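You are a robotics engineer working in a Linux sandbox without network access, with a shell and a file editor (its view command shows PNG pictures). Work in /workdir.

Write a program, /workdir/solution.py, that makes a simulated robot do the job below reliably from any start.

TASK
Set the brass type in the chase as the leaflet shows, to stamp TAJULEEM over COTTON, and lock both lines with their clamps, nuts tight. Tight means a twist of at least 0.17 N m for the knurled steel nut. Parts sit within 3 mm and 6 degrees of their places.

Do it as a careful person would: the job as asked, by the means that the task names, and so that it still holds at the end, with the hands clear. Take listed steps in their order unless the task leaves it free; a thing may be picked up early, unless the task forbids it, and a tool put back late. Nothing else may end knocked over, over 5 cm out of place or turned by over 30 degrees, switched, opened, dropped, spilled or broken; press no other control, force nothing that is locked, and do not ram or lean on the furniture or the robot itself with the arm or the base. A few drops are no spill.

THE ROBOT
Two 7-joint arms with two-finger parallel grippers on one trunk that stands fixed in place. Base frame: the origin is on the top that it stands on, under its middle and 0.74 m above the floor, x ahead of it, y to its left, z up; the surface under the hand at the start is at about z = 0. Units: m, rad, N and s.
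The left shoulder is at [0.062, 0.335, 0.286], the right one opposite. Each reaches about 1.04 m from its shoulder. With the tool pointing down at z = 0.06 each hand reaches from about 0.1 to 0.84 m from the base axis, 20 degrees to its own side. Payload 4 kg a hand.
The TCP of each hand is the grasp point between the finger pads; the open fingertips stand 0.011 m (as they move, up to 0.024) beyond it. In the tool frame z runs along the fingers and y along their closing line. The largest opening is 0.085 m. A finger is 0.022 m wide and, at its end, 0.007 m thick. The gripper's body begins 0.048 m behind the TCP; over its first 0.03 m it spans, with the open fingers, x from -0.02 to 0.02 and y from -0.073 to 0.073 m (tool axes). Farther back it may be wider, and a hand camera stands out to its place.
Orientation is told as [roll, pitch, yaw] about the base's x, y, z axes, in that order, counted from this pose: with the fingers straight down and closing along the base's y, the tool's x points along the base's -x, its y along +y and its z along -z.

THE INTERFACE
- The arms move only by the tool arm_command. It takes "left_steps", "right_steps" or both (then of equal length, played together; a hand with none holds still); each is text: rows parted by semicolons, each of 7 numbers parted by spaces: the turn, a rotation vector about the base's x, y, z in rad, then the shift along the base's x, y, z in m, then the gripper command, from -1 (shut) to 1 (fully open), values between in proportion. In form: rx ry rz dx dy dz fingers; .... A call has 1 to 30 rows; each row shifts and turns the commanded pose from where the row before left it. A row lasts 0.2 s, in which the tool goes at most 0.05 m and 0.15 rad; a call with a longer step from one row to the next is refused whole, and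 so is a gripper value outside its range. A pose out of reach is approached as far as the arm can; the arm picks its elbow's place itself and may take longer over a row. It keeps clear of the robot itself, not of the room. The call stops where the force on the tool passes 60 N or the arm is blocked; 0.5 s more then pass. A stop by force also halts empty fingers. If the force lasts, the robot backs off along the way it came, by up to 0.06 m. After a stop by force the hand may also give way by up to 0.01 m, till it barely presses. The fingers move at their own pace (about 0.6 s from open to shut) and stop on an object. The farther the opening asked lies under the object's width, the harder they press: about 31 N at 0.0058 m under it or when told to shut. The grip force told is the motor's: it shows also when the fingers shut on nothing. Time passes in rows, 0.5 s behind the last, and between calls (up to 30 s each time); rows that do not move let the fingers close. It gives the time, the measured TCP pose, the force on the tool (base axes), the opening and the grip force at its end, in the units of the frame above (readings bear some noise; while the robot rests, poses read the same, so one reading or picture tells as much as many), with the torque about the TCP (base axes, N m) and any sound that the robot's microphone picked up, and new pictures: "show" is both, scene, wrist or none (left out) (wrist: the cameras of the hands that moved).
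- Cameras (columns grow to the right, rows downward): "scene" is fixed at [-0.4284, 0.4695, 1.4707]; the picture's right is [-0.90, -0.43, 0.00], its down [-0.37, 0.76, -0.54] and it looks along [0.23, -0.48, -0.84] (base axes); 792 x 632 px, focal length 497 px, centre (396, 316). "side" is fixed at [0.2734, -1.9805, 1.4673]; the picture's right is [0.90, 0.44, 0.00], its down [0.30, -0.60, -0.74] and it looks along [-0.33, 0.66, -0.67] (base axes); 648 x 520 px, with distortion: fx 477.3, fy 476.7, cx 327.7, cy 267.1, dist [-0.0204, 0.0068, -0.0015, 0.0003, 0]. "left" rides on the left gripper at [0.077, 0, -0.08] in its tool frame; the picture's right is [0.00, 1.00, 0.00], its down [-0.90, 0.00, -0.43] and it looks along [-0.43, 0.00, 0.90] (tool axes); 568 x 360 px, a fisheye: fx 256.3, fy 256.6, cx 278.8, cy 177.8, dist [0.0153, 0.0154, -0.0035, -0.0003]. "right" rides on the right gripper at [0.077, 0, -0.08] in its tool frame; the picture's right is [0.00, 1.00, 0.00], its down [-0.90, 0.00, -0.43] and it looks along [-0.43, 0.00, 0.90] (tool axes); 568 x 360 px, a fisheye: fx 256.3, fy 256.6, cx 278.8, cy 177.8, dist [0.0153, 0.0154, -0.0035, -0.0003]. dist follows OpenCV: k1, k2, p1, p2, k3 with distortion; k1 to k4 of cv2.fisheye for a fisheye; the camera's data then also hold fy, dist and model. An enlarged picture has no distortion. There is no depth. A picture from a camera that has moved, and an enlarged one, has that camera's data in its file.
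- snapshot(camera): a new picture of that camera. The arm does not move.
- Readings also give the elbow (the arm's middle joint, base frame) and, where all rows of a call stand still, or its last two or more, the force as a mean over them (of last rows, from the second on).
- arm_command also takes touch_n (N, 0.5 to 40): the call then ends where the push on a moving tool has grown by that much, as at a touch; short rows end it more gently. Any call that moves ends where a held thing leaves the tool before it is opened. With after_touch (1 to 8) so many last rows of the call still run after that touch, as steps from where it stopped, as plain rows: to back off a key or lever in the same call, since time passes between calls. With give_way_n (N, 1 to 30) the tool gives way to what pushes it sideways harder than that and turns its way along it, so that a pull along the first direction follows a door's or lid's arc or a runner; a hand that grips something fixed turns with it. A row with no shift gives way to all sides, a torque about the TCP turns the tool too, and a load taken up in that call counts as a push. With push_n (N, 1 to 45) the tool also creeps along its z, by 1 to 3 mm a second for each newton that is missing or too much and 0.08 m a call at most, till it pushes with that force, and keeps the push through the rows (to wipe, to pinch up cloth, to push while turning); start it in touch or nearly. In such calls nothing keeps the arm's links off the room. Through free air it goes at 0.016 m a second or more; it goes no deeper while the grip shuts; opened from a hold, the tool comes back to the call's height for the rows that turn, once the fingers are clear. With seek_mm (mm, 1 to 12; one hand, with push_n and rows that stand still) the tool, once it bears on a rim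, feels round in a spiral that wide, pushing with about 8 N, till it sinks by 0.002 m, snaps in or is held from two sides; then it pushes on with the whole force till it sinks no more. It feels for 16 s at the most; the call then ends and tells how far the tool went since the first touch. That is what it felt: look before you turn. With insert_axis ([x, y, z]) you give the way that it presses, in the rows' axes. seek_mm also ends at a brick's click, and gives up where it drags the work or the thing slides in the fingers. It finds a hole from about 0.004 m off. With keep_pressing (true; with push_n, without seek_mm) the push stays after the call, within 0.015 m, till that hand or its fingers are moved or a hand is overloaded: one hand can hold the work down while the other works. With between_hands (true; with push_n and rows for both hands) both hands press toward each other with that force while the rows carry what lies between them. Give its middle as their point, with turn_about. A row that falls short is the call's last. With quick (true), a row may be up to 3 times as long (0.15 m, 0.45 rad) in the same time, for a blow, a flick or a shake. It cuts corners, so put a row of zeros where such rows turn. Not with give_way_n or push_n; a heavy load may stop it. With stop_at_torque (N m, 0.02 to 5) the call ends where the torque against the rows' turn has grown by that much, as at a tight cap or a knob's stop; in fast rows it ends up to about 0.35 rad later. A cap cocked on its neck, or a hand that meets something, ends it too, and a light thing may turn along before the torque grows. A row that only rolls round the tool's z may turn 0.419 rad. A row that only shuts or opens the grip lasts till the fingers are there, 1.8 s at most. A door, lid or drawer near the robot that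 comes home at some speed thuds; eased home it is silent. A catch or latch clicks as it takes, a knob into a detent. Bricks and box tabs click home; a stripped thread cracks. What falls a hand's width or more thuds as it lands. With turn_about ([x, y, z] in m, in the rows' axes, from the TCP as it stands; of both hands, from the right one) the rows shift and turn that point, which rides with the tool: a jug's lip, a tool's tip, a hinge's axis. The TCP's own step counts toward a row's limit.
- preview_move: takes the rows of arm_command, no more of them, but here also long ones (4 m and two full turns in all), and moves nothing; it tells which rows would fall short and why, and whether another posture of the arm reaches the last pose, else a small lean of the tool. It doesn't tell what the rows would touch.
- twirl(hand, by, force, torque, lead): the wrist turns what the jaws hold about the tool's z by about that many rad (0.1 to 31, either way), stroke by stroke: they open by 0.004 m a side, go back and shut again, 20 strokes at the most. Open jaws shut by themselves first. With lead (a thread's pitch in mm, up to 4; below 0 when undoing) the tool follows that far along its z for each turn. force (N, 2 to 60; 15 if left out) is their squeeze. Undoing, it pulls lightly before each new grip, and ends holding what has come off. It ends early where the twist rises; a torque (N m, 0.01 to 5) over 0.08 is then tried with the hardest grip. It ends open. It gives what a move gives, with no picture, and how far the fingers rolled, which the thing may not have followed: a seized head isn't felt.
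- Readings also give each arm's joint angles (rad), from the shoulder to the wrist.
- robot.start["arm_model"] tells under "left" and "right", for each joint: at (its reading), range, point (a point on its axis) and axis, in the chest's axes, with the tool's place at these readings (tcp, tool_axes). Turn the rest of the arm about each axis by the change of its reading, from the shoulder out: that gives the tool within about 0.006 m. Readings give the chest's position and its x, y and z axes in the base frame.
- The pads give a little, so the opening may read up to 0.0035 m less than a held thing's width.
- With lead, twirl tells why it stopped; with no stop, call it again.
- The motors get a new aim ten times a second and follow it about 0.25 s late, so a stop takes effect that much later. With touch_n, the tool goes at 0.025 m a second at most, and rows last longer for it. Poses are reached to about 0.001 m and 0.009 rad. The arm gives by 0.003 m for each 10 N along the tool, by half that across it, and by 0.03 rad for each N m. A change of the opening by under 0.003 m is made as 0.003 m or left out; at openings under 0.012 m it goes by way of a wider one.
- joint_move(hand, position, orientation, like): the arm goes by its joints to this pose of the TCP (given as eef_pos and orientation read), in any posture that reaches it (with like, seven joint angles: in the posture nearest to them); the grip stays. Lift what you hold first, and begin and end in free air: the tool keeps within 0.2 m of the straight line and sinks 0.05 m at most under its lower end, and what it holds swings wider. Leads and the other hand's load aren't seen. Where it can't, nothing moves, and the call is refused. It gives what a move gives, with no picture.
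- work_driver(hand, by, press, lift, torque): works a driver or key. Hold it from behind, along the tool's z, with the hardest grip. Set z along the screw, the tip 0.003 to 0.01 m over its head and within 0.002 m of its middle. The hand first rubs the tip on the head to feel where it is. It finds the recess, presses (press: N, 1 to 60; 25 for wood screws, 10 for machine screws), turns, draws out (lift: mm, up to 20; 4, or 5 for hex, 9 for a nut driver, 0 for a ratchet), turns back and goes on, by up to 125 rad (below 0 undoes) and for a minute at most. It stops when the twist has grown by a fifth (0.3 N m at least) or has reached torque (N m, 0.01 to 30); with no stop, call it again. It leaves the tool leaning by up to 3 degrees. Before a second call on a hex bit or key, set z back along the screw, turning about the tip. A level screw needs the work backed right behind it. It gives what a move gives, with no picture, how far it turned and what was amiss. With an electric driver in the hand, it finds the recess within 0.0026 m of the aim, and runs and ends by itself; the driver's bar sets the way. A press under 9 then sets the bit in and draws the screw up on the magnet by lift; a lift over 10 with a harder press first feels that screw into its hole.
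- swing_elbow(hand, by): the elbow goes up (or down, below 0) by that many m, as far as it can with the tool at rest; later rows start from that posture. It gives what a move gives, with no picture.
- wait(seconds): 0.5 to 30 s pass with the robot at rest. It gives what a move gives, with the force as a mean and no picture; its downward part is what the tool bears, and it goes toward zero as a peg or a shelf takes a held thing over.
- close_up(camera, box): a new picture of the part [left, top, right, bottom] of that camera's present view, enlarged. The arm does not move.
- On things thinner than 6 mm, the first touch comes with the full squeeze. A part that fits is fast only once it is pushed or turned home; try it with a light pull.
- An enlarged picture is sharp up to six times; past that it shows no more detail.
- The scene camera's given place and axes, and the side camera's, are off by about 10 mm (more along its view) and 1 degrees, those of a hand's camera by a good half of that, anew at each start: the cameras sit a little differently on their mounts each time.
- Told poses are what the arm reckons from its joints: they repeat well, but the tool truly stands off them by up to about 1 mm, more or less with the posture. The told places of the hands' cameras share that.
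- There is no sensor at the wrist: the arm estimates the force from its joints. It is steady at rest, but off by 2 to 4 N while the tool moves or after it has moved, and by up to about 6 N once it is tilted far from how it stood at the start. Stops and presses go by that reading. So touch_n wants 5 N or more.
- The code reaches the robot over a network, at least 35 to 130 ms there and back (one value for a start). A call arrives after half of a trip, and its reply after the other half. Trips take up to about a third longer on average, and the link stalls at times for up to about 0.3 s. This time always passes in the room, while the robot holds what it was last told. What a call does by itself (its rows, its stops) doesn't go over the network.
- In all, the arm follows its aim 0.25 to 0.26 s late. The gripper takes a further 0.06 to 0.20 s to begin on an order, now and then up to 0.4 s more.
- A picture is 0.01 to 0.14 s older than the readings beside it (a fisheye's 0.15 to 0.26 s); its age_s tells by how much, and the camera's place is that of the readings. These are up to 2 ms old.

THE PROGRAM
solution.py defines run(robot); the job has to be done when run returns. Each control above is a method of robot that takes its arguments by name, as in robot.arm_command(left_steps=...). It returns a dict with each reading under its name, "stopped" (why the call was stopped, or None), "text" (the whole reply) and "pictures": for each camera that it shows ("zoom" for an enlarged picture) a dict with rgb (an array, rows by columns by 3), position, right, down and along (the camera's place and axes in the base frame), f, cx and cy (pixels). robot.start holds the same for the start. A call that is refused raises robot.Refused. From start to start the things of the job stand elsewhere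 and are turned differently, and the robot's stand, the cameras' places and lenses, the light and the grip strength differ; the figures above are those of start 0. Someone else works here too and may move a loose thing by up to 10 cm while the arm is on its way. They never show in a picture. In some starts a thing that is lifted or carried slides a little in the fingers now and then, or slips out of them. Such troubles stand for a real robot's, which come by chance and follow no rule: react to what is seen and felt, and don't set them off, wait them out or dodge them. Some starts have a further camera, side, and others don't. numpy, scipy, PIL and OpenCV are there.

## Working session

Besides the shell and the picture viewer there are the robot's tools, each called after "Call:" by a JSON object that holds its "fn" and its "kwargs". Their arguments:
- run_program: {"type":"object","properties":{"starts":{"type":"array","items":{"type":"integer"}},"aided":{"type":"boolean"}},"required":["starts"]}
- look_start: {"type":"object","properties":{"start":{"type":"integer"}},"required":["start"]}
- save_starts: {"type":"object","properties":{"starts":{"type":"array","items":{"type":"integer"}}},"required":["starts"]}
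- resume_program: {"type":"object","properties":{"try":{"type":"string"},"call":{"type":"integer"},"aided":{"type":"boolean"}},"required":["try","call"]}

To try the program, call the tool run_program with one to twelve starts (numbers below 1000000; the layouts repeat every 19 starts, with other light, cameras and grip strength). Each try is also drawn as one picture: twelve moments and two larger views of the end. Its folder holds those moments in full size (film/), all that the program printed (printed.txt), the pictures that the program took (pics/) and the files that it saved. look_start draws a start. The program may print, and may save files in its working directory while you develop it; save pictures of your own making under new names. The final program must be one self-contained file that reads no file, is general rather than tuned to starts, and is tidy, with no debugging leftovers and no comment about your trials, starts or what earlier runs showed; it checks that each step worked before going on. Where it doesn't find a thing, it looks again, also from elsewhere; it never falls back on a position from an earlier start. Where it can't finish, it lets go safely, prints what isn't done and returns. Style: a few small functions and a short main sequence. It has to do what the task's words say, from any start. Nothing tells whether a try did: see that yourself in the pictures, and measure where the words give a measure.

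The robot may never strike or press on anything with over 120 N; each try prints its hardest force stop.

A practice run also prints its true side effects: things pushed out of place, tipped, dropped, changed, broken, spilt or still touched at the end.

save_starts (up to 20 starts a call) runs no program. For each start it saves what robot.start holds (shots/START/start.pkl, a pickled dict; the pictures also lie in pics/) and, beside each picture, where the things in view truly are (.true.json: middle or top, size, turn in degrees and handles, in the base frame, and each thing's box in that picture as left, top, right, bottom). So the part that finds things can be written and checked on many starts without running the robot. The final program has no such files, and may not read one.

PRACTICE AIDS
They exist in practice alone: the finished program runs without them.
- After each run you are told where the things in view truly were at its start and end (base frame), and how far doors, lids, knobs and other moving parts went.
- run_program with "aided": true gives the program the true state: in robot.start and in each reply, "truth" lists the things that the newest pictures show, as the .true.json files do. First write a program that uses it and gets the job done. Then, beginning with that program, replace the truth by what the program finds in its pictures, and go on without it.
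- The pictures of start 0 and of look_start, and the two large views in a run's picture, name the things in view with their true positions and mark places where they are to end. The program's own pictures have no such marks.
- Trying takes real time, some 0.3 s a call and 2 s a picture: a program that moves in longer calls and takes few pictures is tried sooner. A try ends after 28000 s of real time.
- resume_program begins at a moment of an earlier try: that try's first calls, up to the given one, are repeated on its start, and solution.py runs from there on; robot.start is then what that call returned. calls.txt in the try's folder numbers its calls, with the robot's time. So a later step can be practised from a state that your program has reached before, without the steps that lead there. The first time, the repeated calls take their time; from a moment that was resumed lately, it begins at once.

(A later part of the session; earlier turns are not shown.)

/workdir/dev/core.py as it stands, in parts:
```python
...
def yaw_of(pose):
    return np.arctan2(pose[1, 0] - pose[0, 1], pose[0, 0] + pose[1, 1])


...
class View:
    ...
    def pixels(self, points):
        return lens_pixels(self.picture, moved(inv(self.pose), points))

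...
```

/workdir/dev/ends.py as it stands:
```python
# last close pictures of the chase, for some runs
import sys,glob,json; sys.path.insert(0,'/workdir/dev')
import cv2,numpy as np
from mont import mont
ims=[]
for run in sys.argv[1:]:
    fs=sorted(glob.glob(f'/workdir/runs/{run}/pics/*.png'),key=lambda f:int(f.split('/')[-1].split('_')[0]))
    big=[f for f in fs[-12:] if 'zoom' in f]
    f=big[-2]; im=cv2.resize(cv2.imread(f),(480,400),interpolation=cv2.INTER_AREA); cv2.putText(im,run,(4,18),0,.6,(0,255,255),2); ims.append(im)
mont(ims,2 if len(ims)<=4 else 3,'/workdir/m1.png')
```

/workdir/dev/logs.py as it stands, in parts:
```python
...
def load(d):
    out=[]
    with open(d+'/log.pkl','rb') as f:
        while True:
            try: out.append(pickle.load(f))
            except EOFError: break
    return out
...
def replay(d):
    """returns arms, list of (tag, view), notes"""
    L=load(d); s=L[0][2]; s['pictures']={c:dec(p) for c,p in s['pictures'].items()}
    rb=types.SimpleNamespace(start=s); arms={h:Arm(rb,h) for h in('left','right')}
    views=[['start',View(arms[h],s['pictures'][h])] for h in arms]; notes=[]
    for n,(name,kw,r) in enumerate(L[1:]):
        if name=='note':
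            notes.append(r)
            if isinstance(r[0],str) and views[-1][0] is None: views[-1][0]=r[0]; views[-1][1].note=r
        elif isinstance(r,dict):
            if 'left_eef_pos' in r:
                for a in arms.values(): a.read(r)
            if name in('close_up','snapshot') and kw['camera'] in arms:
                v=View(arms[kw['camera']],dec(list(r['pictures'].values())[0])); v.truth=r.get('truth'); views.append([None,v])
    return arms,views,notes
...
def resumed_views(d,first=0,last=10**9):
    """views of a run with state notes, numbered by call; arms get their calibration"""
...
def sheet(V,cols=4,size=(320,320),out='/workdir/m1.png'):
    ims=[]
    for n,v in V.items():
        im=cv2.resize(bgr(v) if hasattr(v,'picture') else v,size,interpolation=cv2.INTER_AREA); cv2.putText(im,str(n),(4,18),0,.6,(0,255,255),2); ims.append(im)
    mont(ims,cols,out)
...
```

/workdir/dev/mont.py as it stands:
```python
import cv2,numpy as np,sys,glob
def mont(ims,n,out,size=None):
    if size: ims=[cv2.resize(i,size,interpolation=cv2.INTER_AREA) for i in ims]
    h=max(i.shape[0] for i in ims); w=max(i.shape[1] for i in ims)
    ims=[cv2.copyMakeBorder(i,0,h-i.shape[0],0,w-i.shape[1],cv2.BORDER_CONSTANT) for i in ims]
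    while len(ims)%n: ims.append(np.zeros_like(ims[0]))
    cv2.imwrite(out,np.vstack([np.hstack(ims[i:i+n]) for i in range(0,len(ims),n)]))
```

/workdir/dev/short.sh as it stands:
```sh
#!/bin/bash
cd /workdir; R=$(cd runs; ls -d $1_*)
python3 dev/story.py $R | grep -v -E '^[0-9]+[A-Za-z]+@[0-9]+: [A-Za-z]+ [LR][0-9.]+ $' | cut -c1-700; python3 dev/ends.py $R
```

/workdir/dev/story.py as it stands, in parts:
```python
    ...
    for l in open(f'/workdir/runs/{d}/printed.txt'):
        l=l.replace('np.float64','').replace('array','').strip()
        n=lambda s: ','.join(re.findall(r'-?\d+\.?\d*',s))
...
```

Call:
{"fn": "run_program", "kwargs": {"starts": [46,39,41,45,47,61]}}

```text
start 46: the program ran to its end; ended at 2411 s after 1511 calls; force stops 0; side effects: none; picture: runs/037_start46/film.png
truly, at the start (base frame, m): brass t letter middle [0.24, -0.25, 0.012], turned 15.0 degrees; brass a letter middle [0.273, -0.096, 0.012], turned 54.0 degrees; brass j letter middle [0.438, -0.034, 0.012], turned 96.0 degrees; brass u letter middle [0.437, -0.35, 0.012], turned 166.0 degrees; brass l letter middle [0.431, 0.107, 0.012], turned -130.0 degrees; brass e letter middle [0.455, -0.483, 0.012], turned 118.0 degrees; brass e letter middle [0.229, -0.48, 0.012], turned -23.0 degrees; brass m letter middle [0.15, 0.087, 0.012], turned 150.0 degrees; blue wedge clamp middle [0.111, 0.004, 0.01], turned -114.0 degrees; blank spacer middle [0.436, -0.2, 0.01], turned -169.0 degrees; brass c letter middle [0.539, 0.243, 0.012], turned -96.0 degrees; brass o letter middle [0.435, -0.265, 0.012], turned -123.0 degrees; brass t letter middle [0.322, 0.31, 0.012], turned 119.0 degrees; brass t letter middle [0.122, -0.208, 0.012], turned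 -149.0 degrees; brass o letter middle [0.441, -0.129, 0.012], turned 125.0 degrees; brass n letter middle [0.163, -0.368, 0.012], turned -99.0 degrees
truly, at the end (base frame, m): brass t letter middle [0.329, -0.155, 0.02], turned -90.0 degrees; brass a letter middle [0.381, -0.184, 0.02], turned -90.0 degrees; brass j letter middle [0.381, -0.17, 0.02], turned -90.0 degrees; brass u letter middle [0.381, -0.156, 0.02], turned -90.0 degrees; brass l letter middle [0.381, -0.142, 0.02], turned -90.0 degrees; brass e letter middle [0.381, -0.116, 0.02], turned -90.0 degrees; brass e letter middle [0.381, -0.13, 0.02], turned -90.0 degrees; brass m letter middle [0.382, -0.1, 0.02], turned -90.0 degrees; blue wedge clamp middle [0.382, -0.062, 0.018], turned -91.0 degrees; blank spacer middle [0.329, -0.2, 0.018], turned 90.0 degrees; brass c letter middle [0.329, -0.187, 0.02], turned -90.0 degrees; brass o letter middle [0.329, -0.171, 0.02], turned -90.0 degrees; brass t letter middle [0.329, -0.141, 0.02], turned -90.0 degrees; brass t letter middle [0.381, -0.199, 0.02], turned -90.0 degrees; brass o letter middle [0.33, -0.126, 0.02], turned 90.0 degrees; brass n letter middle [0.329, -0.109, 0.02], turned 90.0 degrees

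start 39: the program ran to its end; ended at 1462 s after 1053 calls; force stops 0; side effects: none; picture: runs/037_start39/film.png
truly, at the start (base frame, m): brass t letter middle [0.263, -0.104, 0.012], turned -68.0 degrees; brass a letter middle [0.733, -0.13, 0.012], turned -79.0 degrees; brass j letter middle [0.192, 0.074, 0.012], turned 24.0 degrees; brass u letter middle [0.643, -0.029, 0.02], turned -76.0 degrees; brass l letter middle [0.388, -0.139, 0.012], turned 62.0 degrees; brass e letter middle [0.515, -0.116, 0.012], turned 152.0 degrees; brass e letter middle [0.535, -0.272, 0.012], turned 68.0 degrees; brass m letter middle [0.095, -0.101, 0.012], turned -169.0 degrees; blue wedge clamp middle [0.173, 0.181, 0.01], turned 109.0 degrees; blank spacer middle [0.275, -0.205, 0.01], turned 127.0 degrees; brass c letter middle [0.046, -0.137, 0.012], turned 147.0 degrees; brass o letter middle [0.438, -0.115, 0.012], turned 144.0 degrees; brass t letter middle [0.161, -0.097, 0.011], turned 6.0 degrees; brass t letter middle [0.249, 0.081, 0.012], turned -10.0 degrees; brass o letter middle [0.131, -0.189, 0.012], turned -163.0 degrees; brass n letter middle [0.669, 0.074, 0.012], turned 91.0 degrees
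truly, at the end (base frame, m): brass t letter middle [0.406, -0.02, 0.02], turned -1.0 degrees; brass a letter middle [0.435, 0.031, 0.02], turned -1.0 degrees; brass j letter middle [0.421, 0.032, 0.02], turned -1.0 degrees; brass u letter middle [0.407, 0.032, 0.02], turned -1.0 degrees; brass l letter middle [0.393, 0.032, 0.02], turned -1.0 degrees; brass e letter middle [0.367, 0.032, 0.02], turned -1.0 degrees; brass e letter middle [0.381, 0.032, 0.02], turned -1.0 degrees; brass m letter middle [0.351, 0.032, 0.02], turned -1.0 degrees; blue wedge clamp middle [0.312, -0.019, 0.018], turned -1.0 degrees; blank spacer middle [0.451, -0.021, 0.018], turned 179.0 degrees; brass c letter middle [0.438, -0.021, 0.02], turned -1.0 degrees; brass o letter middle [0.377, -0.02, 0.02], turned 179.0 degrees; brass t letter middle [0.392, -0.02, 0.02], turned -1.0 degrees; brass t letter middle [0.45, 0.031, 0.02], turned -1.0 degrees; brass o letter middle [0.422, -0.021, 0.02], turned 179.0 degrees; brass n letter middle [0.36, -0.02, 0.02], turned 179.0 degrees

start 41: the program ran to its end; ended at 1664 s after 1177 calls; force stops 0; side effects: none; picture: runs/037_start41/film.png
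truly, at the start (base frame, m): brass t letter middle [0.257, -0.143, 0.012], turned -104.0 degrees; brass a letter middle [0.313, -0.288, 0.02], turned -105.0 degrees; brass j letter middle [0.447, 0.068, 0.012], turned -71.0 degrees; brass u letter middle [0.44, -0.148, 0.012], turned -36.0 degrees; brass l letter middle [0.234, 0.05, 0.012], turned -148.0 degrees; brass e letter middle [0.161, -0.314, 0.012], turned 116.0 degrees; brass e letter middle [0.411, -0.327, 0.007], turned -34.0 degrees; brass m letter middle [0.476, -0.002, 0.012], turned -180.0 degrees; blue wedge clamp middle [0.197, -0.238, 0.01], turned -21.0 degrees; blank spacer middle [0.252, 0.003, 0.01], turned 16.0 degrees; brass c letter middle [0.24, -0.091, 0.012], turned -171.0 degrees; brass o letter middle [0.093, -0.432, 0.012], turned 117.0 degrees; brass t letter middle [0.255, 0.145, 0.007], turned -32.0 degrees; brass t letter middle [0.306, -0.498, 0.012], turned 33.0 degrees; brass o letter middle [0.438, 0.164, 0.012], turned 128.0 degrees; brass n letter middle [0.422, -0.542, 0.012], turned -64.0 degrees
truly, at the end (base frame, m): brass t letter middle [0.381, -0.199, 0.02], turned -90.0 degrees; brass a letter middle [0.381, -0.184, 0.02], turned -90.0 degrees; brass j letter middle [0.381, -0.17, 0.02], turned -90.0 degrees; brass u letter middle [0.381, -0.157, 0.02], turned -90.0 degrees; brass l letter middle [0.381, -0.143, 0.02], turned -90.0 degrees; brass e letter middle [0.381, -0.13, 0.02], turned -90.0 degrees; brass e letter middle [0.381, -0.117, 0.02], turned -90.0 degrees; brass m letter middle [0.381, -0.1, 0.02], turned -90.0 degrees; blue wedge clamp middle [0.329, -0.062, 0.018], turned -91.0 degrees; blank spacer middle [0.33, -0.096, 0.018], turned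 -90.0 degrees; brass c letter middle [0.329, -0.188, 0.02], turned -90.0 degrees; brass o letter middle [0.329, -0.126, 0.02], turned -90.0 degrees; brass t letter middle [0.329, -0.142, 0.02], turned -90.0 degrees; brass t letter middle [0.329, -0.156, 0.02], turned -90.0 degrees; brass o letter middle [0.329, -0.172, 0.02], turned 90.0 degrees; brass n letter middle [0.33, -0.11, 0.02], turned -90.0 degrees

start 45: the program ran to its end; ended at 2465 s after 1580 calls; force stops 0; side effects: none; picture: runs/037_start45/film.png
truly, at the start (base frame, m): brass t letter middle [0.364, 0.164, 0.02], turned 140.0 degrees; brass a letter middle [0.437, 0.452, 0.012], turned -17.0 degrees; brass j letter middle [0.245, 0.514, 0.012], turned -2.0 degrees; brass u letter middle [0.539, 0.05, 0.012], turned -69.0 degrees; brass l letter middle [0.152, 0.691, 0.012], turned -10.0 degrees; brass e letter middle [0.401, 0.011, 0.007], turned 129.0 degrees; brass e letter middle [0.456, 0.256, 0.012], turned 118.0 degrees; brass m letter middle [0.142, 0.38, 0.012], turned 143.0 degrees; blue wedge clamp middle [0.19, 0.528, 0.01], turned 83.0 degrees; blank spacer middle [0.254, 0.347, 0.01], turned -28.0 degrees; brass c letter middle [0.422, 0.608, 0.007], turned 132.0 degrees; brass o letter middle [0.322, -0.038, 0.012], turned -129.0 degrees; brass t letter middle [0.179, 0.601, 0.012], turned 119.0 degrees; brass t letter middle [0.234, 0.199, 0.012], turned 5.0 degrees; brass o letter middle [0.437, 0.499, 0.012], turned -98.0 degrees; brass n letter middle [0.237, 0.035, 0.012], turned -7.0 degrees
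truly, at the end (base frame, m): brass t letter middle [0.33, 0.358, 0.02], turned -90.0 degrees; brass a letter middle [0.381, 0.316, 0.02], turned -90.0 degrees; brass j letter middle [0.382, 0.33, 0.02], turned -90.0 degrees; brass u letter middle [0.382, 0.343, 0.02], turned -90.0 degrees; brass l letter middle [0.382, 0.357, 0.02], turned -90.0 degrees; brass e letter middle [0.383, 0.383, 0.02], turned -90.0 degrees; brass e letter middle [0.382, 0.37, 0.02], turned -90.0 degrees; brass m letter middle [0.382, 0.399, 0.02], turned -90.0 degrees; blue wedge clamp middle [0.383, 0.438, 0.018], turned -91.0 degrees; blank spacer middle [0.33, 0.299, 0.018], turned 90.0 degrees; brass c letter middle [0.33, 0.312, 0.02], turned -90.0 degrees; brass o letter middle [0.33, 0.374, 0.02], turned 90.0 degrees; brass t letter middle [0.382, 0.3, 0.02], turned -90.0 degrees; brass t letter middle [0.33, 0.344, 0.02], turned -90.0 degrees; brass o letter middle [0.33, 0.328, 0.02], turned -90.0 degrees; brass n letter middle [0.331, 0.39, 0.02], turned 90.0 degrees

start 47: the program ran to its end; ended at 2277 s after 1305 calls; force stops 0; side effects: none; picture: runs/037_start47/film.png
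truly, at the start (base frame, m): brass t letter middle [0.215, 0.106, 0.012], turned -7.0 degrees; brass a letter middle [0.534, -0.241, 0.012], turned -10.0 degrees; brass j letter middle [0.228, 0.373, 0.012], turned -71.0 degrees; brass u letter middle [0.233, -0.043, 0.012], turned 126.0 degrees; brass l letter middle [0.233, 0.143, 0.012], turned 92.0 degrees; brass e letter middle [0.237, 0.053, 0.012], turned -1.0 degrees; brass e letter middle [0.447, -0.059, 0.012], turned 32.0 degrees; brass m letter middle [0.453, 0.139, 0.012], turned 99.0 degrees; blue wedge clamp middle [0.129, 0.157, 0.01], turned 31.0 degrees; blank spacer middle [0.189, 0.307, 0.01], turned 106.0 degrees; brass c letter middle [0.196, 0.227, 0.012], turned 80.0 degrees; brass o letter middle [0.424, -0.29, 0.009], turned 133.0 degrees; brass t letter middle [0.25, 0.474, 0.012], turned -66.0 degrees; brass t letter middle [0.237, 0.019, 0.012], turned 97.0 degrees; brass o letter middle [0.449, 0.234, 0.012], turned 75.0 degrees; brass n letter middle [0.133, 0.042, 0.012], turned 47.0 degrees
truly, at the end (base frame, m): brass t letter middle [0.329, 0.058, 0.02], turned -90.0 degrees; brass a letter middle [0.381, 0.016, 0.02], turned -90.0 degrees; brass j letter middle [0.381, 0.03, 0.02], turned -90.0 degrees; brass u letter middle [0.381, 0.043, 0.02], turned -90.0 degrees; brass l letter middle [0.381, 0.057, 0.02], turned -90.0 degrees; brass e letter middle [0.381, 0.07, 0.02], turned -90.0 degrees; brass e letter middle [0.381, 0.083, 0.02], turned -90.0 degrees; brass m letter middle [0.381, 0.1, 0.02], turned -90.0 degrees; blue wedge clamp middle [0.129, 0.157, 0.01], turned 31.0 degrees; blank spacer middle [0.329, -0.001, 0.018], turned -90.0 degrees; brass c letter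 middle [0.329, 0.012, 0.02], turned -90.0 degrees; brass o letter middle [0.474, -0.142, 0.009], turned 85.0 degrees; brass t letter middle [0.329, 0.044, 0.02], turned -90.0 degrees; brass t letter middle [0.381, 0.001, 0.02], turned -90.0 degrees; brass o letter middle [0.329, 0.028, 0.02], turned 90.0 degrees; brass n letter middle [0.133, 0.042, 0.012], turned 47.0 degrees

start 61: the program ran to its end; ended at 1863 s after 1265 calls; force stops 0; side effects: none; picture: runs/037_start61/film.png
truly, at the start (base frame, m): brass t letter middle [0.253, -0.091, 0.007], turned 108.0 degrees; brass a letter middle [0.161, 0.062, 0.012], turned -15.0 degrees; brass j letter middle [0.301, 0.357, 0.02], turned -168.0 degrees; brass u letter middle [0.218, 0.071, 0.012], turned -31.0 degrees; brass l letter middle [0.228, 0.134, 0.012], turned -167.0 degrees; brass e letter middle [0.174, -0.187, 0.012], turned 102.0 degrees; brass e letter middle [0.214, -0.231, 0.012], turned -18.0 degrees; brass m letter middle [0.206, 0.382, 0.012], turned -144.0 degrees; blue wedge clamp middle [0.45, 0.173, 0.01], turned 145.0 degrees; blank spacer middle [0.345, 0.297, 0.018], turned -1.0 degrees; brass c letter middle [0.426, 0.299, 0.011], turned -82.0 degrees; brass o letter middle [0.378, -0.304, 0.012], turned -36.0 degrees; brass t letter middle [0.463, 0.242, 0.012], turned -77.0 degrees; brass t letter middle [0.439, -0.04, 0.012], turned 23.0 degrees; brass o letter middle [0.447, 0.106, 0.012], turned -71.0 degrees; brass n letter middle [0.203, 0.024, 0.012], turned -66.0 degrees
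truly, at the end (base frame, m): brass t letter middle [0.33, 0.059, 0.02], turned -91.0 degrees; brass a letter middle [0.381, 0.016, 0.02], turned -91.0 degrees; brass l letter middle [0.382, 0.058, 0.02], turned -91.0 degrees; brass e letter middle [0.382, 0.071, 0.02], turned -91.0 degrees; brass e letter middle [0.382, 0.084, 0.02], turned -91.0 degrees; brass m letter middle [0.382, 0.1, 0.02], turned -91.0 degrees; blue wedge clamp middle [0.383, 0.138, 0.018], turned -91.0 degrees; blank spacer middle [0.33, 0.105, 0.018], turned 89.0 degrees; brass c letter middle [0.329, 0.013, 0.02], turned -91.0 degrees; brass o letter middle [0.33, 0.029, 0.02], turned -91.0 degrees; brass t letter middle [0.381, 0.001, 0.02], turned -91.0 degrees; brass t letter middle [0.33, 0.045, 0.02], turned -91.0 degrees; brass o letter middle [0.33, 0.074, 0.02], turned -91.0 degrees; brass n letter middle [0.33, 0.091, 0.02], turned 89.0 degrees; blank spacer middle [0.329, 0.0, 0.018], turned -91.0 degrees; blue wedge clamp middle [0.331, 0.139, 0.018], turned -91.0 degrees
```

```bash
cd /workdir; dev/short.sh 037
```

```text
## 037_start39 lcal0.514 rcal0.567 
0T@27: T shift L1.2 T L1.0 
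4L@195: L shift R0.7 L R1.1 
12T@451: block>T shift L1.9 T L1.0 
20call@: Both lines are locked.
## 037_start41 lcal0.585 rcal0.561 
2J@104: block>E block>T block>0 block>O block>0 block>0 J L0.9 
5E@270: E shift L1.2 E L0.8 
6E@322: block>C block>E shift R3.3 E R1.0 
12T@539: T shift R2.9 T R1.1 
13O@603: O shift R2.6 O R0.8 
20call@: Both lines are locked.
## 037_start45 lcal0.518 rcal0.544 
2J@105: J shift L1.9 J L1.2 
5E@215: E shift L1.9 E L1.4 
6E@271: block>0 block>E shift R4.1 !E is no longer where it was; loc0.3 block>0 block>E shift R4.6 E L2.0 
7M@386: M shift L3.8 M L0.9 
9C@467: block>0 block>C shift L3.7 !C is no longer where it was; loc0.34 block>C shift L3.7 !C is no longer where it was; loc0.32 block>C shift L3.7 !C is no longer where it was; loc0.33 block>C shift L3.8 !C is no longer where it was; loc0.33 block>C shift L3.7 C L1.7 
11T@754: T shift R2.5 T L2.3 
13O@838: O shift L2.1 !fingers are empty; loc0.27 block>O shift R3.2 O L1.2 
15spacer@978: spacer shift L2.7 spacer L1.6 
16clamp@1032: clamp shift L3.0 clamp L1.9 
18nut@1123: nut shift L2.6 nut L0.5 
19nut@1337: nut shift L3.2 nut L0.9 
20call@: Both lines are locked.
## 037_start46 lcal0.56 rcal0.619 
2J@114: J shift L0.8 J L1.0 
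3U@165: U shift R2.1 U R0.9 
5E@249: E shift R1.7 E R1.2 
10O@422: O shift R1.6 O R1.0 
13O@543: O shift L2.2 O L0.6 
14N@600: N shift !left hand did not get there; loc0.27 N shift !left hand did not get there; loc0.27 N shift !left hand did not get there; loc0.26 N shift !left hand did not get there; loc0.23 N shift !left hand did not get there; loc0.26 N shift !left hand did not get there; loc0.27 N shift !left hand did not get there; loc0.25 N shift R2.8 N R1.2 
16clamp@948: clamp shift R2.0 clamp R1.6 
18nut@1048: nut>0 nut L0.7 !fingers are empty; loc0.3 nut L0.6 
19nut@1282: nut shift R1.3 nut R0.6 
20call@: Both lines are locked.
## 037_start47 lcal0.542 rcal0.598 
1A@81: A R1.2 !A is no longer where it was; loc0.27 A R0.8 
2J@134: J shift L1.9 J L1.2 
6E@279: E L1.9 !fingers are empty; loc0.3 E shift L1.7 E L1.1 
7M@367: M shift L1.3 M L0.8 
10O@486: O shift R0.9 O R0.6 
11T@539: T shift L1.4 T L0.9 
13O@625: block>O shift R2.1 !fingers are empty; loc0.29 block>O shift-NONE !O is out of reach; loc0.32 block>0 block block>0 block>0 block>0 block>0 block>0 block>0 block>0 block>0 shift L4.0 !fingers are empty; loc0.28 block>O shift-NONE !O is out of reach; loc0.27 block>O shift-NONE !O is out of reach; loc0.27 block>O shift-NONE !O is out of reach; loc0.27 block>O shift-NONE !O is out of reach; loc0.29 block>O shift-NONE !O is out of reach; loc0.31 block>O shift-NONE !O is out of reach; loc0.3 block>O shift-NONE !O is out of reach; loc0.27 block>O shift-NONE !O is out of reach; loc0.3 block>O shift-NONE !O is out of reach; loc0.28 block>O shift-NONE !O is out of reach; loc0.27 block>O shif
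## 037_start61 lcal0.577 rcal0.576 
2J@107: J shift L1.6 J L1.2 
7M@285: M shift R2.1 M R0.7 
8spacer@346: spacer shift L2.6 spacer L1.3 
9C@403: block>C shift L2.8 C L0.9 
12T@520: block>T shift L2.6 T L1.0 
19nut@942: nut R0.5 !fingers are empty; nut>0 nut shift R2.6 !fingers are empty; loc0.36 [0.26 @-16,-49,22] nut R0.4 
20call@: Both lines are locked.
```

```bash
cd /workdir; p(){ awk "/^== $2 /,/^== $(($2+1)) /" runs/$1/printed.txt | grep -v -E '^(sits|  tw|located|  close)' | cut -c1-150 | sed 's/np.float64//g' | head -$3; }; p 037_start47 13 26; p 037_start45 9 24; p 037_start46 14 12; cat > /tmp/a.py <<'E'
import sys; sys.path.insert(0,'/workdir/dev')
from logs import *
room,V=resumed_views('runs/037_start47',625,720)
print([p[:3,3].round(3) for p in (room.middle,room.leaflet,room.chase)], np.degrees(yaw_of(room.leaflet)))
target=np.array([0.474,-0.142,0.009]); S={}
for n,v in V.items():
    px=v.pixels(target); h,w=v.image.shape[:2]
    if 0<px[0]<w and 0<px[1]<h and n>645: S[n]=v
print(list(S))
sheet(dict(list(S.items())[-8:]),4,(340,300))
E
python3 /tmp/a.py
```

```text
== 13 O call 625 cpu 128
examined block [ 0.426 -0.29   0.01 ] 0.77 -> ('O', (0.73))
shift False [0.438 0.128 0.004]
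take right 2.15 seen 0.85 [-1.2  0.8 -0.4]
gripped 20.8 20.8 [-0.0006  0.0002 -0.0002]
Trying again: the fingers are empty
examined block [ 0.472 -0.138  0.01 ] 0.77 -> ('O', (0.81))
shift False None
Trying again: the O is out of reach
examined block [0.246 0.068 0.014] 0.71 -> None
examined block [ 0.471 -0.137  0.014] 0.71 -> ('block', (0.69))
examined block [0.543 0.037 0.014] 0.71 -> None
examined block [ 0.532 -0.088  0.014] 0.69 -> None
examined block [ 0.508 -0.081  0.014] 0.69 -> None
examined block [ 0.246 -0.337  0.014] 0.68 -> None
examined block [0.529 0.06  0.014] 0.68 -> None
examined block [ 0.529 -0.112  0.014] 0.67 -> None
examined block [0.522 0.022 0.014] 0.66 -> None
examined block [ 0.246 -0.39   0.014] 0.65 -> None
shift 0 [0.262 0.048 0.001]
take left 4.04 seen 0.6 [-0.1 -1.3 -0.6]
Trying again: the fingers are empty
examined block [ 0.475 -0.143  0.01 ] 0.78 -> ('O', (0.74))
shift False None
Trying again: the O is out of reach
examined block [ 0.475 -0.143  0.01 ] 0.77 -> ('O', (0.74))
== 9 C call 467 cpu 87
examined block [0.553 0.206 0.014] 0.75 -> None
examined block [0.422 0.606 0.014] 0.73 -> ('C', (0.78))
shift False [0.221 0.618 0.003]
take left 3.66 seen 0.4 [-1.5  0.2 -0.2]
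Trying again: the C is no longer where it was
examined block [0.42  0.607 0.014] 0.76 -> ('C', (0.78))
shift False [0.221 0.618 0.003]
take left 3.72 seen 0.42 [-1.5  0.  -0.3]
Trying again: the C is no longer where it was
examined block [0.421 0.607 0.01 ] 0.76 -> ('C', (0.78))
shift False [0.221 0.618 0.003]
take left 3.68 seen 0.41 [-1.3  0.4 -0.3]
Trying again: the C is no longer where it was
examined block [0.42  0.607 0.014] 0.76 -> ('C', (0.78))
shift False [0.221 0.616 0.003]
take left 3.75 seen 0.41 [-1.6  0.6 -0.2]
Trying again: the C is no longer where it was
examined block [0.421 0.607 0.01 ] 0.76 -> ('C', (0.78))
shift False [0.221 0.618 0.003]
take left 3.69 seen 0.67 [-0.5  0.1 -0.5]
gripped 20.7 20.8 [ 0.0003 -0.0004 -0.0003]
examined C [0.218 0.618 0.014] 1.0 -> ('C', (0.85))
take left 1.69 seen 0.84 [ 0.1 -0.2  0.7]
== 14 N call 600 cpu 95
examined N [ 0.162 -0.367  0.015] 0.93 -> ('N', (0.9))
shift False [ 0.264 -0.124  0.001]
Trying again: the left hand did not get there
examined N [ 0.163 -0.367  0.015] 0.92 -> ('N', (0.89))
shift False [ 0.264 -0.164  0.001]
Trying again: the left hand did not get there
examined N [ 0.162 -0.367  0.015] 0.92 -> ('N', (0.91))
shift False [ 0.264 -0.084  0.001]
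Trying again: the left hand did not get there
examined N [ 0.163 -0.367  0.015] 0.92 -> ('N', (0.91))
shift False [ 0.264 -0.124  0.001]
[array([0.352, 0.088, 0.001]), array([0.49 , 0.059, 0.021]), array([0.356, 0.082, 0.001])] -94.00000000000001
[647, 648, 661, 666, 672, 675, 678, 682, 683, 685, 686, 688, 690, 692, 695, 699, 704, 711, 714]
```

View /workdir/m1.png

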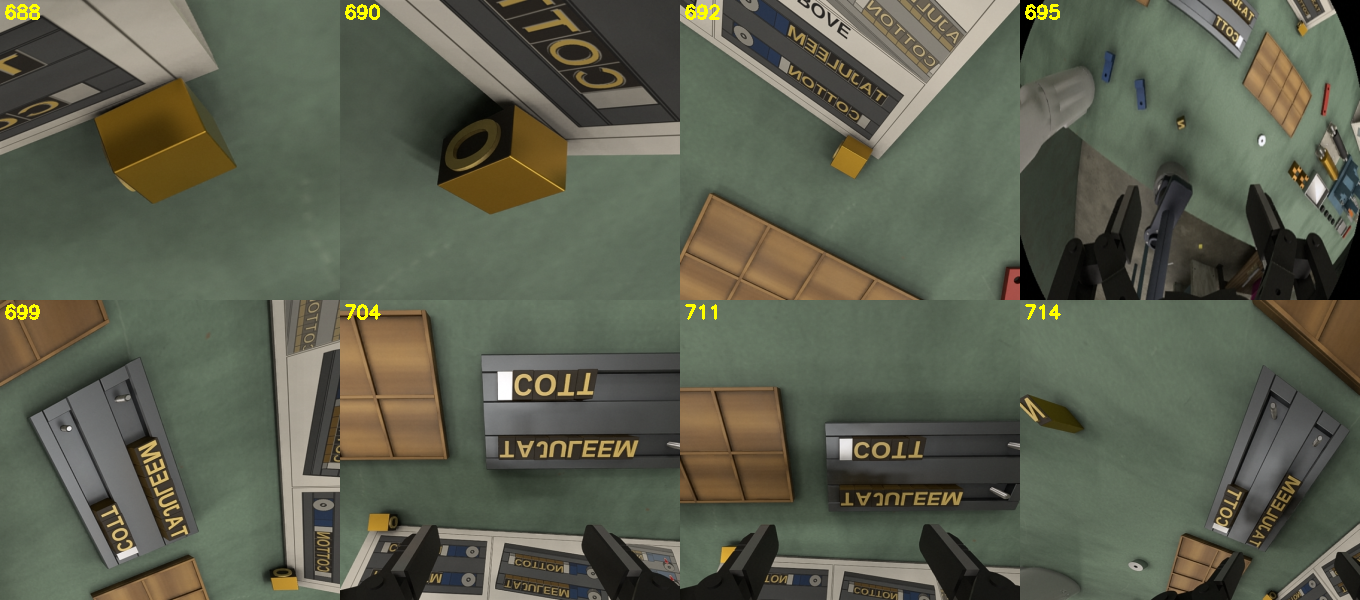

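```bash
cd /workdir; grep -h -A1 '^take' runs/03[2-7]_*/printed.txt | awk '/^take/{s=$5; getline n; if (s<0.6) print s, substr(n,1,45)}' | sort -n | tr '\n' ';'; echo; cat > /tmp/a.py <<'E'
import sys; sys.path.insert(0,'/workdir/dev')
from logs import *
L=[x for x in load('runs/037_start46') if x[0]!='note']
for n in range(609,624):
    name,kw,r=L[n]
    if isinstance(r,dict) and 'left_eef_pos' in r and 'camera' not in kw: print(n,name,[k for k in kw][:1],r['stopped'],np.round(r['left_eef_pos'],3),np.round(r['left_elbow'],2),r['text'][:150].replace('\n',' ') if not r['text'].startswith('t:') else '')
del L
room,V=resumed_views('runs/037_start45',467,640)
S={n:v for n,v in V.items() if v.fingers[0,0,1]<0.03}
sheet(dict(list(S.items())[:6]),3,(380,340))
E
python3 /tmp/a.py
```

```text
0.05 Trying again: the T is no longer where it was;0.07 Trying again: the nut is no longer where it w;0.07 Trying again: the nut is no longer where it w;0.08 Trying again: the A is no longer where it was;0.08 Trying again: the O is no longer where it was;0.09 Trying again: the E is no longer where it was;0.1 Trying again: the T is no longer where it was;0.1 Trying again: the spacer is no longer where i;0.14 Trying again: the nut is no longer where it w;0.15 Trying again: the nut is no longer where it w;0.16 Trying again: the T is no longer where it was;0.17 Trying again: the nut is no longer where it w;0.19 Trying again: the nut is no longer where it w;0.38 Trying again: the N is no longer where it was;0.4 Trying again: the C is no longer where it was;0.41 Trying again: the C is no longer where it was;0.41 Trying again: the C is no longer where it was;0.42 Trying again: the C is no longer where it was;0.53 Trying again: the fingers are empty;
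609 arm_command ['left_steps'] None [ 0.254 -0.046  0.301] [0.16 0.24 0.68] 
612 arm_command ['left_steps'] None [ 0.173 -0.324  0.11 ] [ 0.14 -0.02  0.5 ] 
613 arm_command ['left_steps'] None [0.58  0.335 0.66 ] [0.1  0.32 0.7 ] 
614 joint_move ['hand'] None [0.58  0.335 0.66 ] [0.09 0.34 0.7 ] 
615 arm_command ['left_steps'] None [ 0.186 -0.326  0.116] [ 0.19 -0.02  0.49] 
616 arm_command ['left_steps'] None [ 0.277 -0.118  0.274] [0.23 0.19 0.64] 
618 arm_command ['left_steps'] None [ 0.23  -0.068  0.24 ] [0.17 0.21 0.68] 
620 arm_command ['left_steps'] None [ 0.23  -0.17   0.241] [0.26 0.14 0.6 ] 
622 arm_command ['left_steps'] None [ 0.421 -0.2    0.114] [0.38 0.11 0.45] 
```

View /workdir/m1.png

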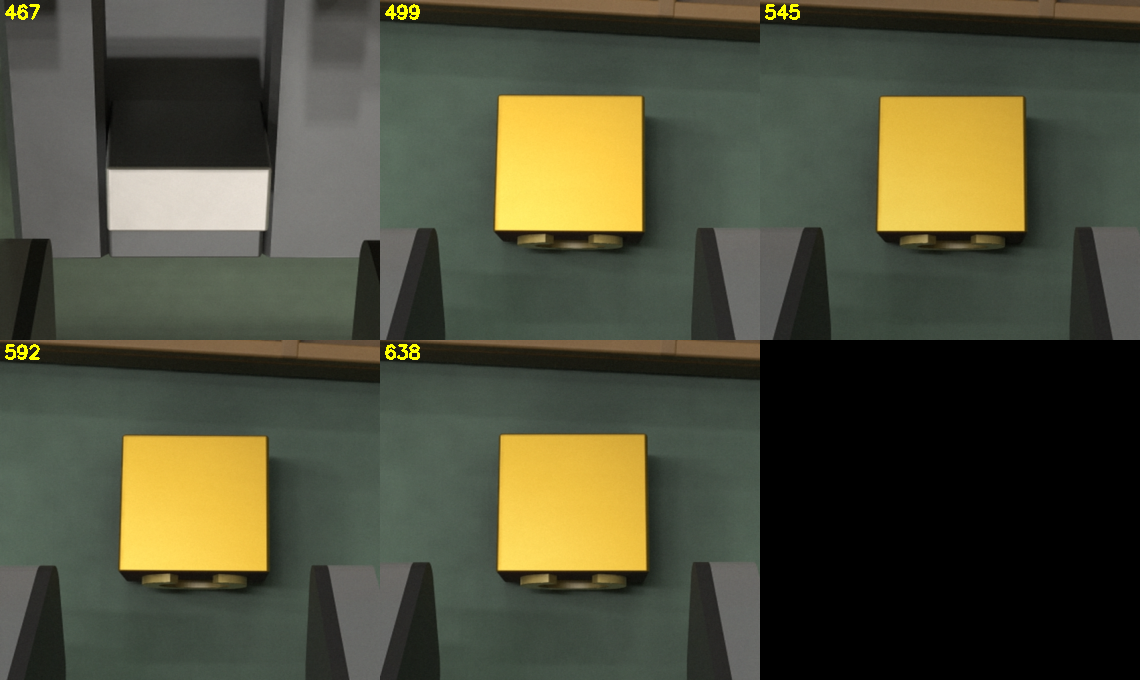

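```bash
cd /workdir; wc -l src/*.py; cat dev/build.sh; cat src/c_arm.py
```

```text
   74 src/a_base.py
  161 src/b_shapes.py
  168 src/c_arm.py
   81 src/d_view.py
   63 src/e_fit.py
  159 src/e_parts.py
  111 src/e_qfallen.py
  158 src/f_room.py
  207 src/g_search.py
  410 src/h_handle.py
  139 src/z_main.py
 1731 total
#!/bin/bash
# usage: build.sh [tail]  -> core.py (clean) and solution.py (clean + dev tail)
cd /workdir
cat src/*.py > dev/core.py
if [ -n "$1" ]; then cat dev/core.py dev/logger.py dev/$1 > solution.py; else cp dev/core.py solution.py; fi
python3 -m py_compile solution.py && wc -l dev/core.py


# ---------------------------------------------------------------- arms

UPPER_ARM, FOREARM, HAND = 0.42, 0.314, 0.31
LENS = np.array([0.077, 0, -0.08])
WIDEST = 0.085


def tip_reach(opening):
    """How far the fingertips stand beyond the TCP."""
    return np.interp(opening, [0.021, 0.03, 0.042, 0.06, WIDEST], [0.0243, 0.0236, 0.0223, 0.0188, 0.0107])


def finger_boxes(opening):
    y, z = opening / 2, tip_reach(opening)
    side = np.array([[[-0.011, y, z - 0.04], [0.011, y + 0.008, z]],
                     [[-0.018, y + 0.004, -0.06], [0.018, max(y + 0.03, 0.06), z - 0.036]]])
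    return np.concatenate([side, np.sort(side * [1, -1, 1], axis=1)])


def lean_and_yaw(pose):
    axis = np.cross(-EZ, pose[:3, 2])
    lean = axis / (norm(axis) + 1e-12) * np.arccos(np.clip(-pose[2, 2], -1, 1))
    return lean, yaw_of(frame(turn=-lean) @ pose @ DOWN)


class Arm:
    def __init__(self, robot, name):
        self.robot, self.name = robot, name
        model = robot.start['arm_model'][name]
        self.shoulder = np.add(robot.start['chest position'], model['point'][1])
        self.roll_sign = np.sign(np.dot(model['axis'][6], model['tool_axes'][2]))
        self.camera_fix, self.bench_colour = np.eye(4), np.float32([4.5, 4.66, 4.52])
        self.grip, self.parked, self.usable = WIDEST, False, True
        self.read(robot.start)
        self.aim = self.pose
        self.lens = robot.start['pictures'][name]
        self.mount = inv(self.pose) @ camera_pose(self.lens)

    def read(self, reply):
        name = self.name
        turn = Rotation.from_euler('xyz', reply[name + '_orientation']).as_rotvec()
        self.pose = frame(reply[name + '_eef_pos'], turn) @ DOWN
        self.opening = reply[name + '_grip_width']
        self.force = np.array(reply[name + '_contact_force'])  # DEV
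        self.twist = -self.pose[:3, 2] @ reply[name + '_wrist_torque']
        self.joints = reply[name + '_joint angles']
        self.roll = self.roll_sign * self.joints[6]
        return reply

    def wrist(self, poses):
        """Where the wrist is, counted from the shoulder."""
        return poses[..., :3, 3] - HAND * poses[..., :3, 2] - self.shoulder

    def posture(self, poses):
        """Stretch of the arm, bend of the wrist and roll of the hand, with the elbow up."""
        z, y, out = poses[..., :3, 2], poses[..., :3, 1], self.wrist(poses)
        stretch, radius = norm(out, axis=-1), norm(out[..., :2], axis=-1)
        cosine = (stretch ** 2 + FOREARM ** 2 - UPPER_ARM ** 2) / (2 * stretch * FOREARM)
        slope = np.arctan2(out[..., 2], radius) - np.arccos(np.clip(cosine, -1, 1))
        forearm = out * [1, 1, 0] * (np.cos(slope) / radius)[..., None] + np.sin(slope)[..., None] * EZ
        hinge = np.cross(z, forearm)
        bend = np.arccos(np.clip((z * forearm).sum(-1), -1, 1))
        return stretch, bend, np.arctan2((np.cross(hinge, y) * z).sum(-1), (y * hinge).sum(-1))

    def strain(self, poses):
        """Near 0 for easy poses, 1 and more for poses out of reach."""
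        stretch, bend, roll = self.posture(poses)
        room_to_rise = norm(np.maximum(self.wrist(poses), [-9, -9, 0]), axis=-1)
        return np.max([np.abs((stretch - 0.487) / 0.225) ** 6, np.maximum((0.487 - room_to_rise) / 0.22, 0) ** 6,
                       np.abs((bend - 1.1) / 0.88) ** 6, np.abs(roll / 2.9) ** 8], axis=0)

    def way(self, start, goal, winding=0):
        """Poses from start to goal that keep the wrist away from the shoulder."""
        s = np.linspace(0, 1, 80)[:, None]
        (lean0, yaw0), (lean1, yaw1) = lean_and_yaw(start), lean_and_yaw(goal)
        yaw = yaw0 + s * (wrapped(yaw1 - yaw0) + 2 * np.pi * winding)
        poses = np.tile(DOWN, (len(s), 1, 1))
        turns = Rotation.from_rotvec(lean0 + s * (lean1 - lean0)) * Rotation.from_rotvec(yaw * EZ)
        poses[:, :3, :3] = turns.as_matrix() @ DOWN[:3, :3]
        poses[:, :3, 3] = start[:3, 3] + s * (goal[:3, 3] - start[:3, 3])
        out = self.wrist(poses) * [1, 1, 0]
        radius = norm(out, axis=1, keepdims=True)
        least = radius[0] + s * (radius[-1] - radius[0])
        poses[:, :3, 3] += out * np.maximum(np.minimum(least, 0.29) / radius - 1, 0)
        return poses

    def wound_way(self, start, goal, roll):
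        """The way to goal on which the last joint stays clear of its ends, and its strain."""
        best = None
        for winding in (0, -1, 1):
            poses = self.way(start, goal, winding)
            rolls = np.unwrap(self.posture(poses)[2])
            rolls += 2 * np.pi * np.round((roll - rolls[0]) / (2 * np.pi))
            if best is None or abs(rolls[-1]) < best[0]:
                best = abs(rolls[-1]), poses
        return best[1]

    def steps(self, poses, pace):
        """Cuts a path that begins at the commanded pose into steps that the arm accepts."""
        poses = np.concatenate([[self.aim], poses])
        turns = Rotation.from_matrix(poses[:, :3, :3])
        length = np.maximum((turns[1:] * turns[:-1].inv()).magnitude() / 0.135,
                            norm(np.diff(poses[:, :3, 3], axis=0), axis=1) / pace)
        along = np.r_[0, np.cumsum(length + 1e-9)]
        cuts = np.linspace(0, along[-1], int(along[-1]) + 2)[1:]
        places = np.array([np.interp(cuts, along, p) for p in poses[:, :3, 3].T]).T
        return [frame(place, turn) for place, turn in zip(places, Slerp(along, turns)(cuts).as_rotvec())]

    def command(self, steps, **options):
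        """One call that goes through the steps; tells whether the hand came to the last."""
        fingers = np.clip(2 * self.grip / WIDEST - 1, -1, 1)
        rows = [(*turn_of(b @ inv(a)), *(b - a)[:3, 3], fingers) for a, b in zip([self.aim, *steps], steps)]
        text = ';'.join(' '.join(f'{value:.5f}' for value in row) for row in rows)
        reply = self.read(self.robot.arm_command(**{self.name + '_steps': text}, **options))
        arrived = not reply['stopped'] and near(self.pose, steps[-1], 0.01, 0.05)
        self.aim = steps[-1] if arrived else self.pose
        if self.grip == 0 and self.opening < 5 * MM:
            raise Trouble('the fingers are empty')
        return arrived

    def follow(self, poses, pace=0.045, rest=1, **options):
        steps = self.steps(poses, pace) + [poses[-1]] * rest
        return all(self.command(steps[first:first + 30], **options) for first in range(0, len(steps), 30))

    def feel(self, direction, distance):
        """Creeps on until the hand lags behind its aim; tells whether it met something within the distance."""
        for _ in range(round(distance / (1.2 * MM))):
            self.follow([frame(1.2 * MM * direction) @ self.aim])
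            if (self.aim - self.pose)[:3, 3] @ direction > 1.5 * MM:
                return True
        return False

    def settle(self, goal):
        """In free air: learns how far the hand rests from its aim, and makes up for a large miss."""
        for _ in range(2):
            if near(self.pose, goal, 1.3 * MM, 0.012) or not near(self.pose, goal, 0.04, 0.2):
                break
            self.aim = self.pose
            self.follow([goal], rest=2)
        miss = inv(self.aim) @ self.pose
        share = 0.3 if near(self.pose, goal, 2.5 * MM, 0.025) else 1
        self.aim = self.aim @ frame(share * miss[:3, 3], share * turn_of(miss))
        return share < 1

    def untwist(self, goal):
        """Goes by the joints to a high pose, with the elbow up and the wrist unwound."""
        angles = Rotation.from_matrix((goal @ DOWN)[:3, :3]).as_euler('xyz')
        with contextlib.suppress(self.robot.Refused):
            self.read(self.robot.joint_move(hand=self.name, position=goal[:3, 3].tolist(), orientation=angles.tolist(),
                                            like=[0, 0.1, 0, 1, 0, 1.3, 0]))
            self.aim = self.pose

        self.grip = opening
        self.command([self.aim])

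    def view(self, point=None, radius=0.0):
        """A picture from the hand: all of it, or enlarged round a point."""
        if point is None:
            return View(self, self.robot.snapshot(camera=self.name)['pictures'][self.name])
        lens, local = self.lens, moved(inv(self.pose @ self.mount @ self.camera_fix), point)
        middle, half = lens_pixels(lens, local), max(lens['f'] * np.arctan(radius / norm(local)), 30)
        size = lens['rgb'].shape[1::-1]
        low, high = np.clip(middle - half, 0, np.subtract(size, 40)), np.clip(middle + half, 40, size)
        reply = self.robot.close_up(camera=self.name, box=[int(v) for v in (*low, *high)])
        return View(self, reply['pictures']['zoom'])
```

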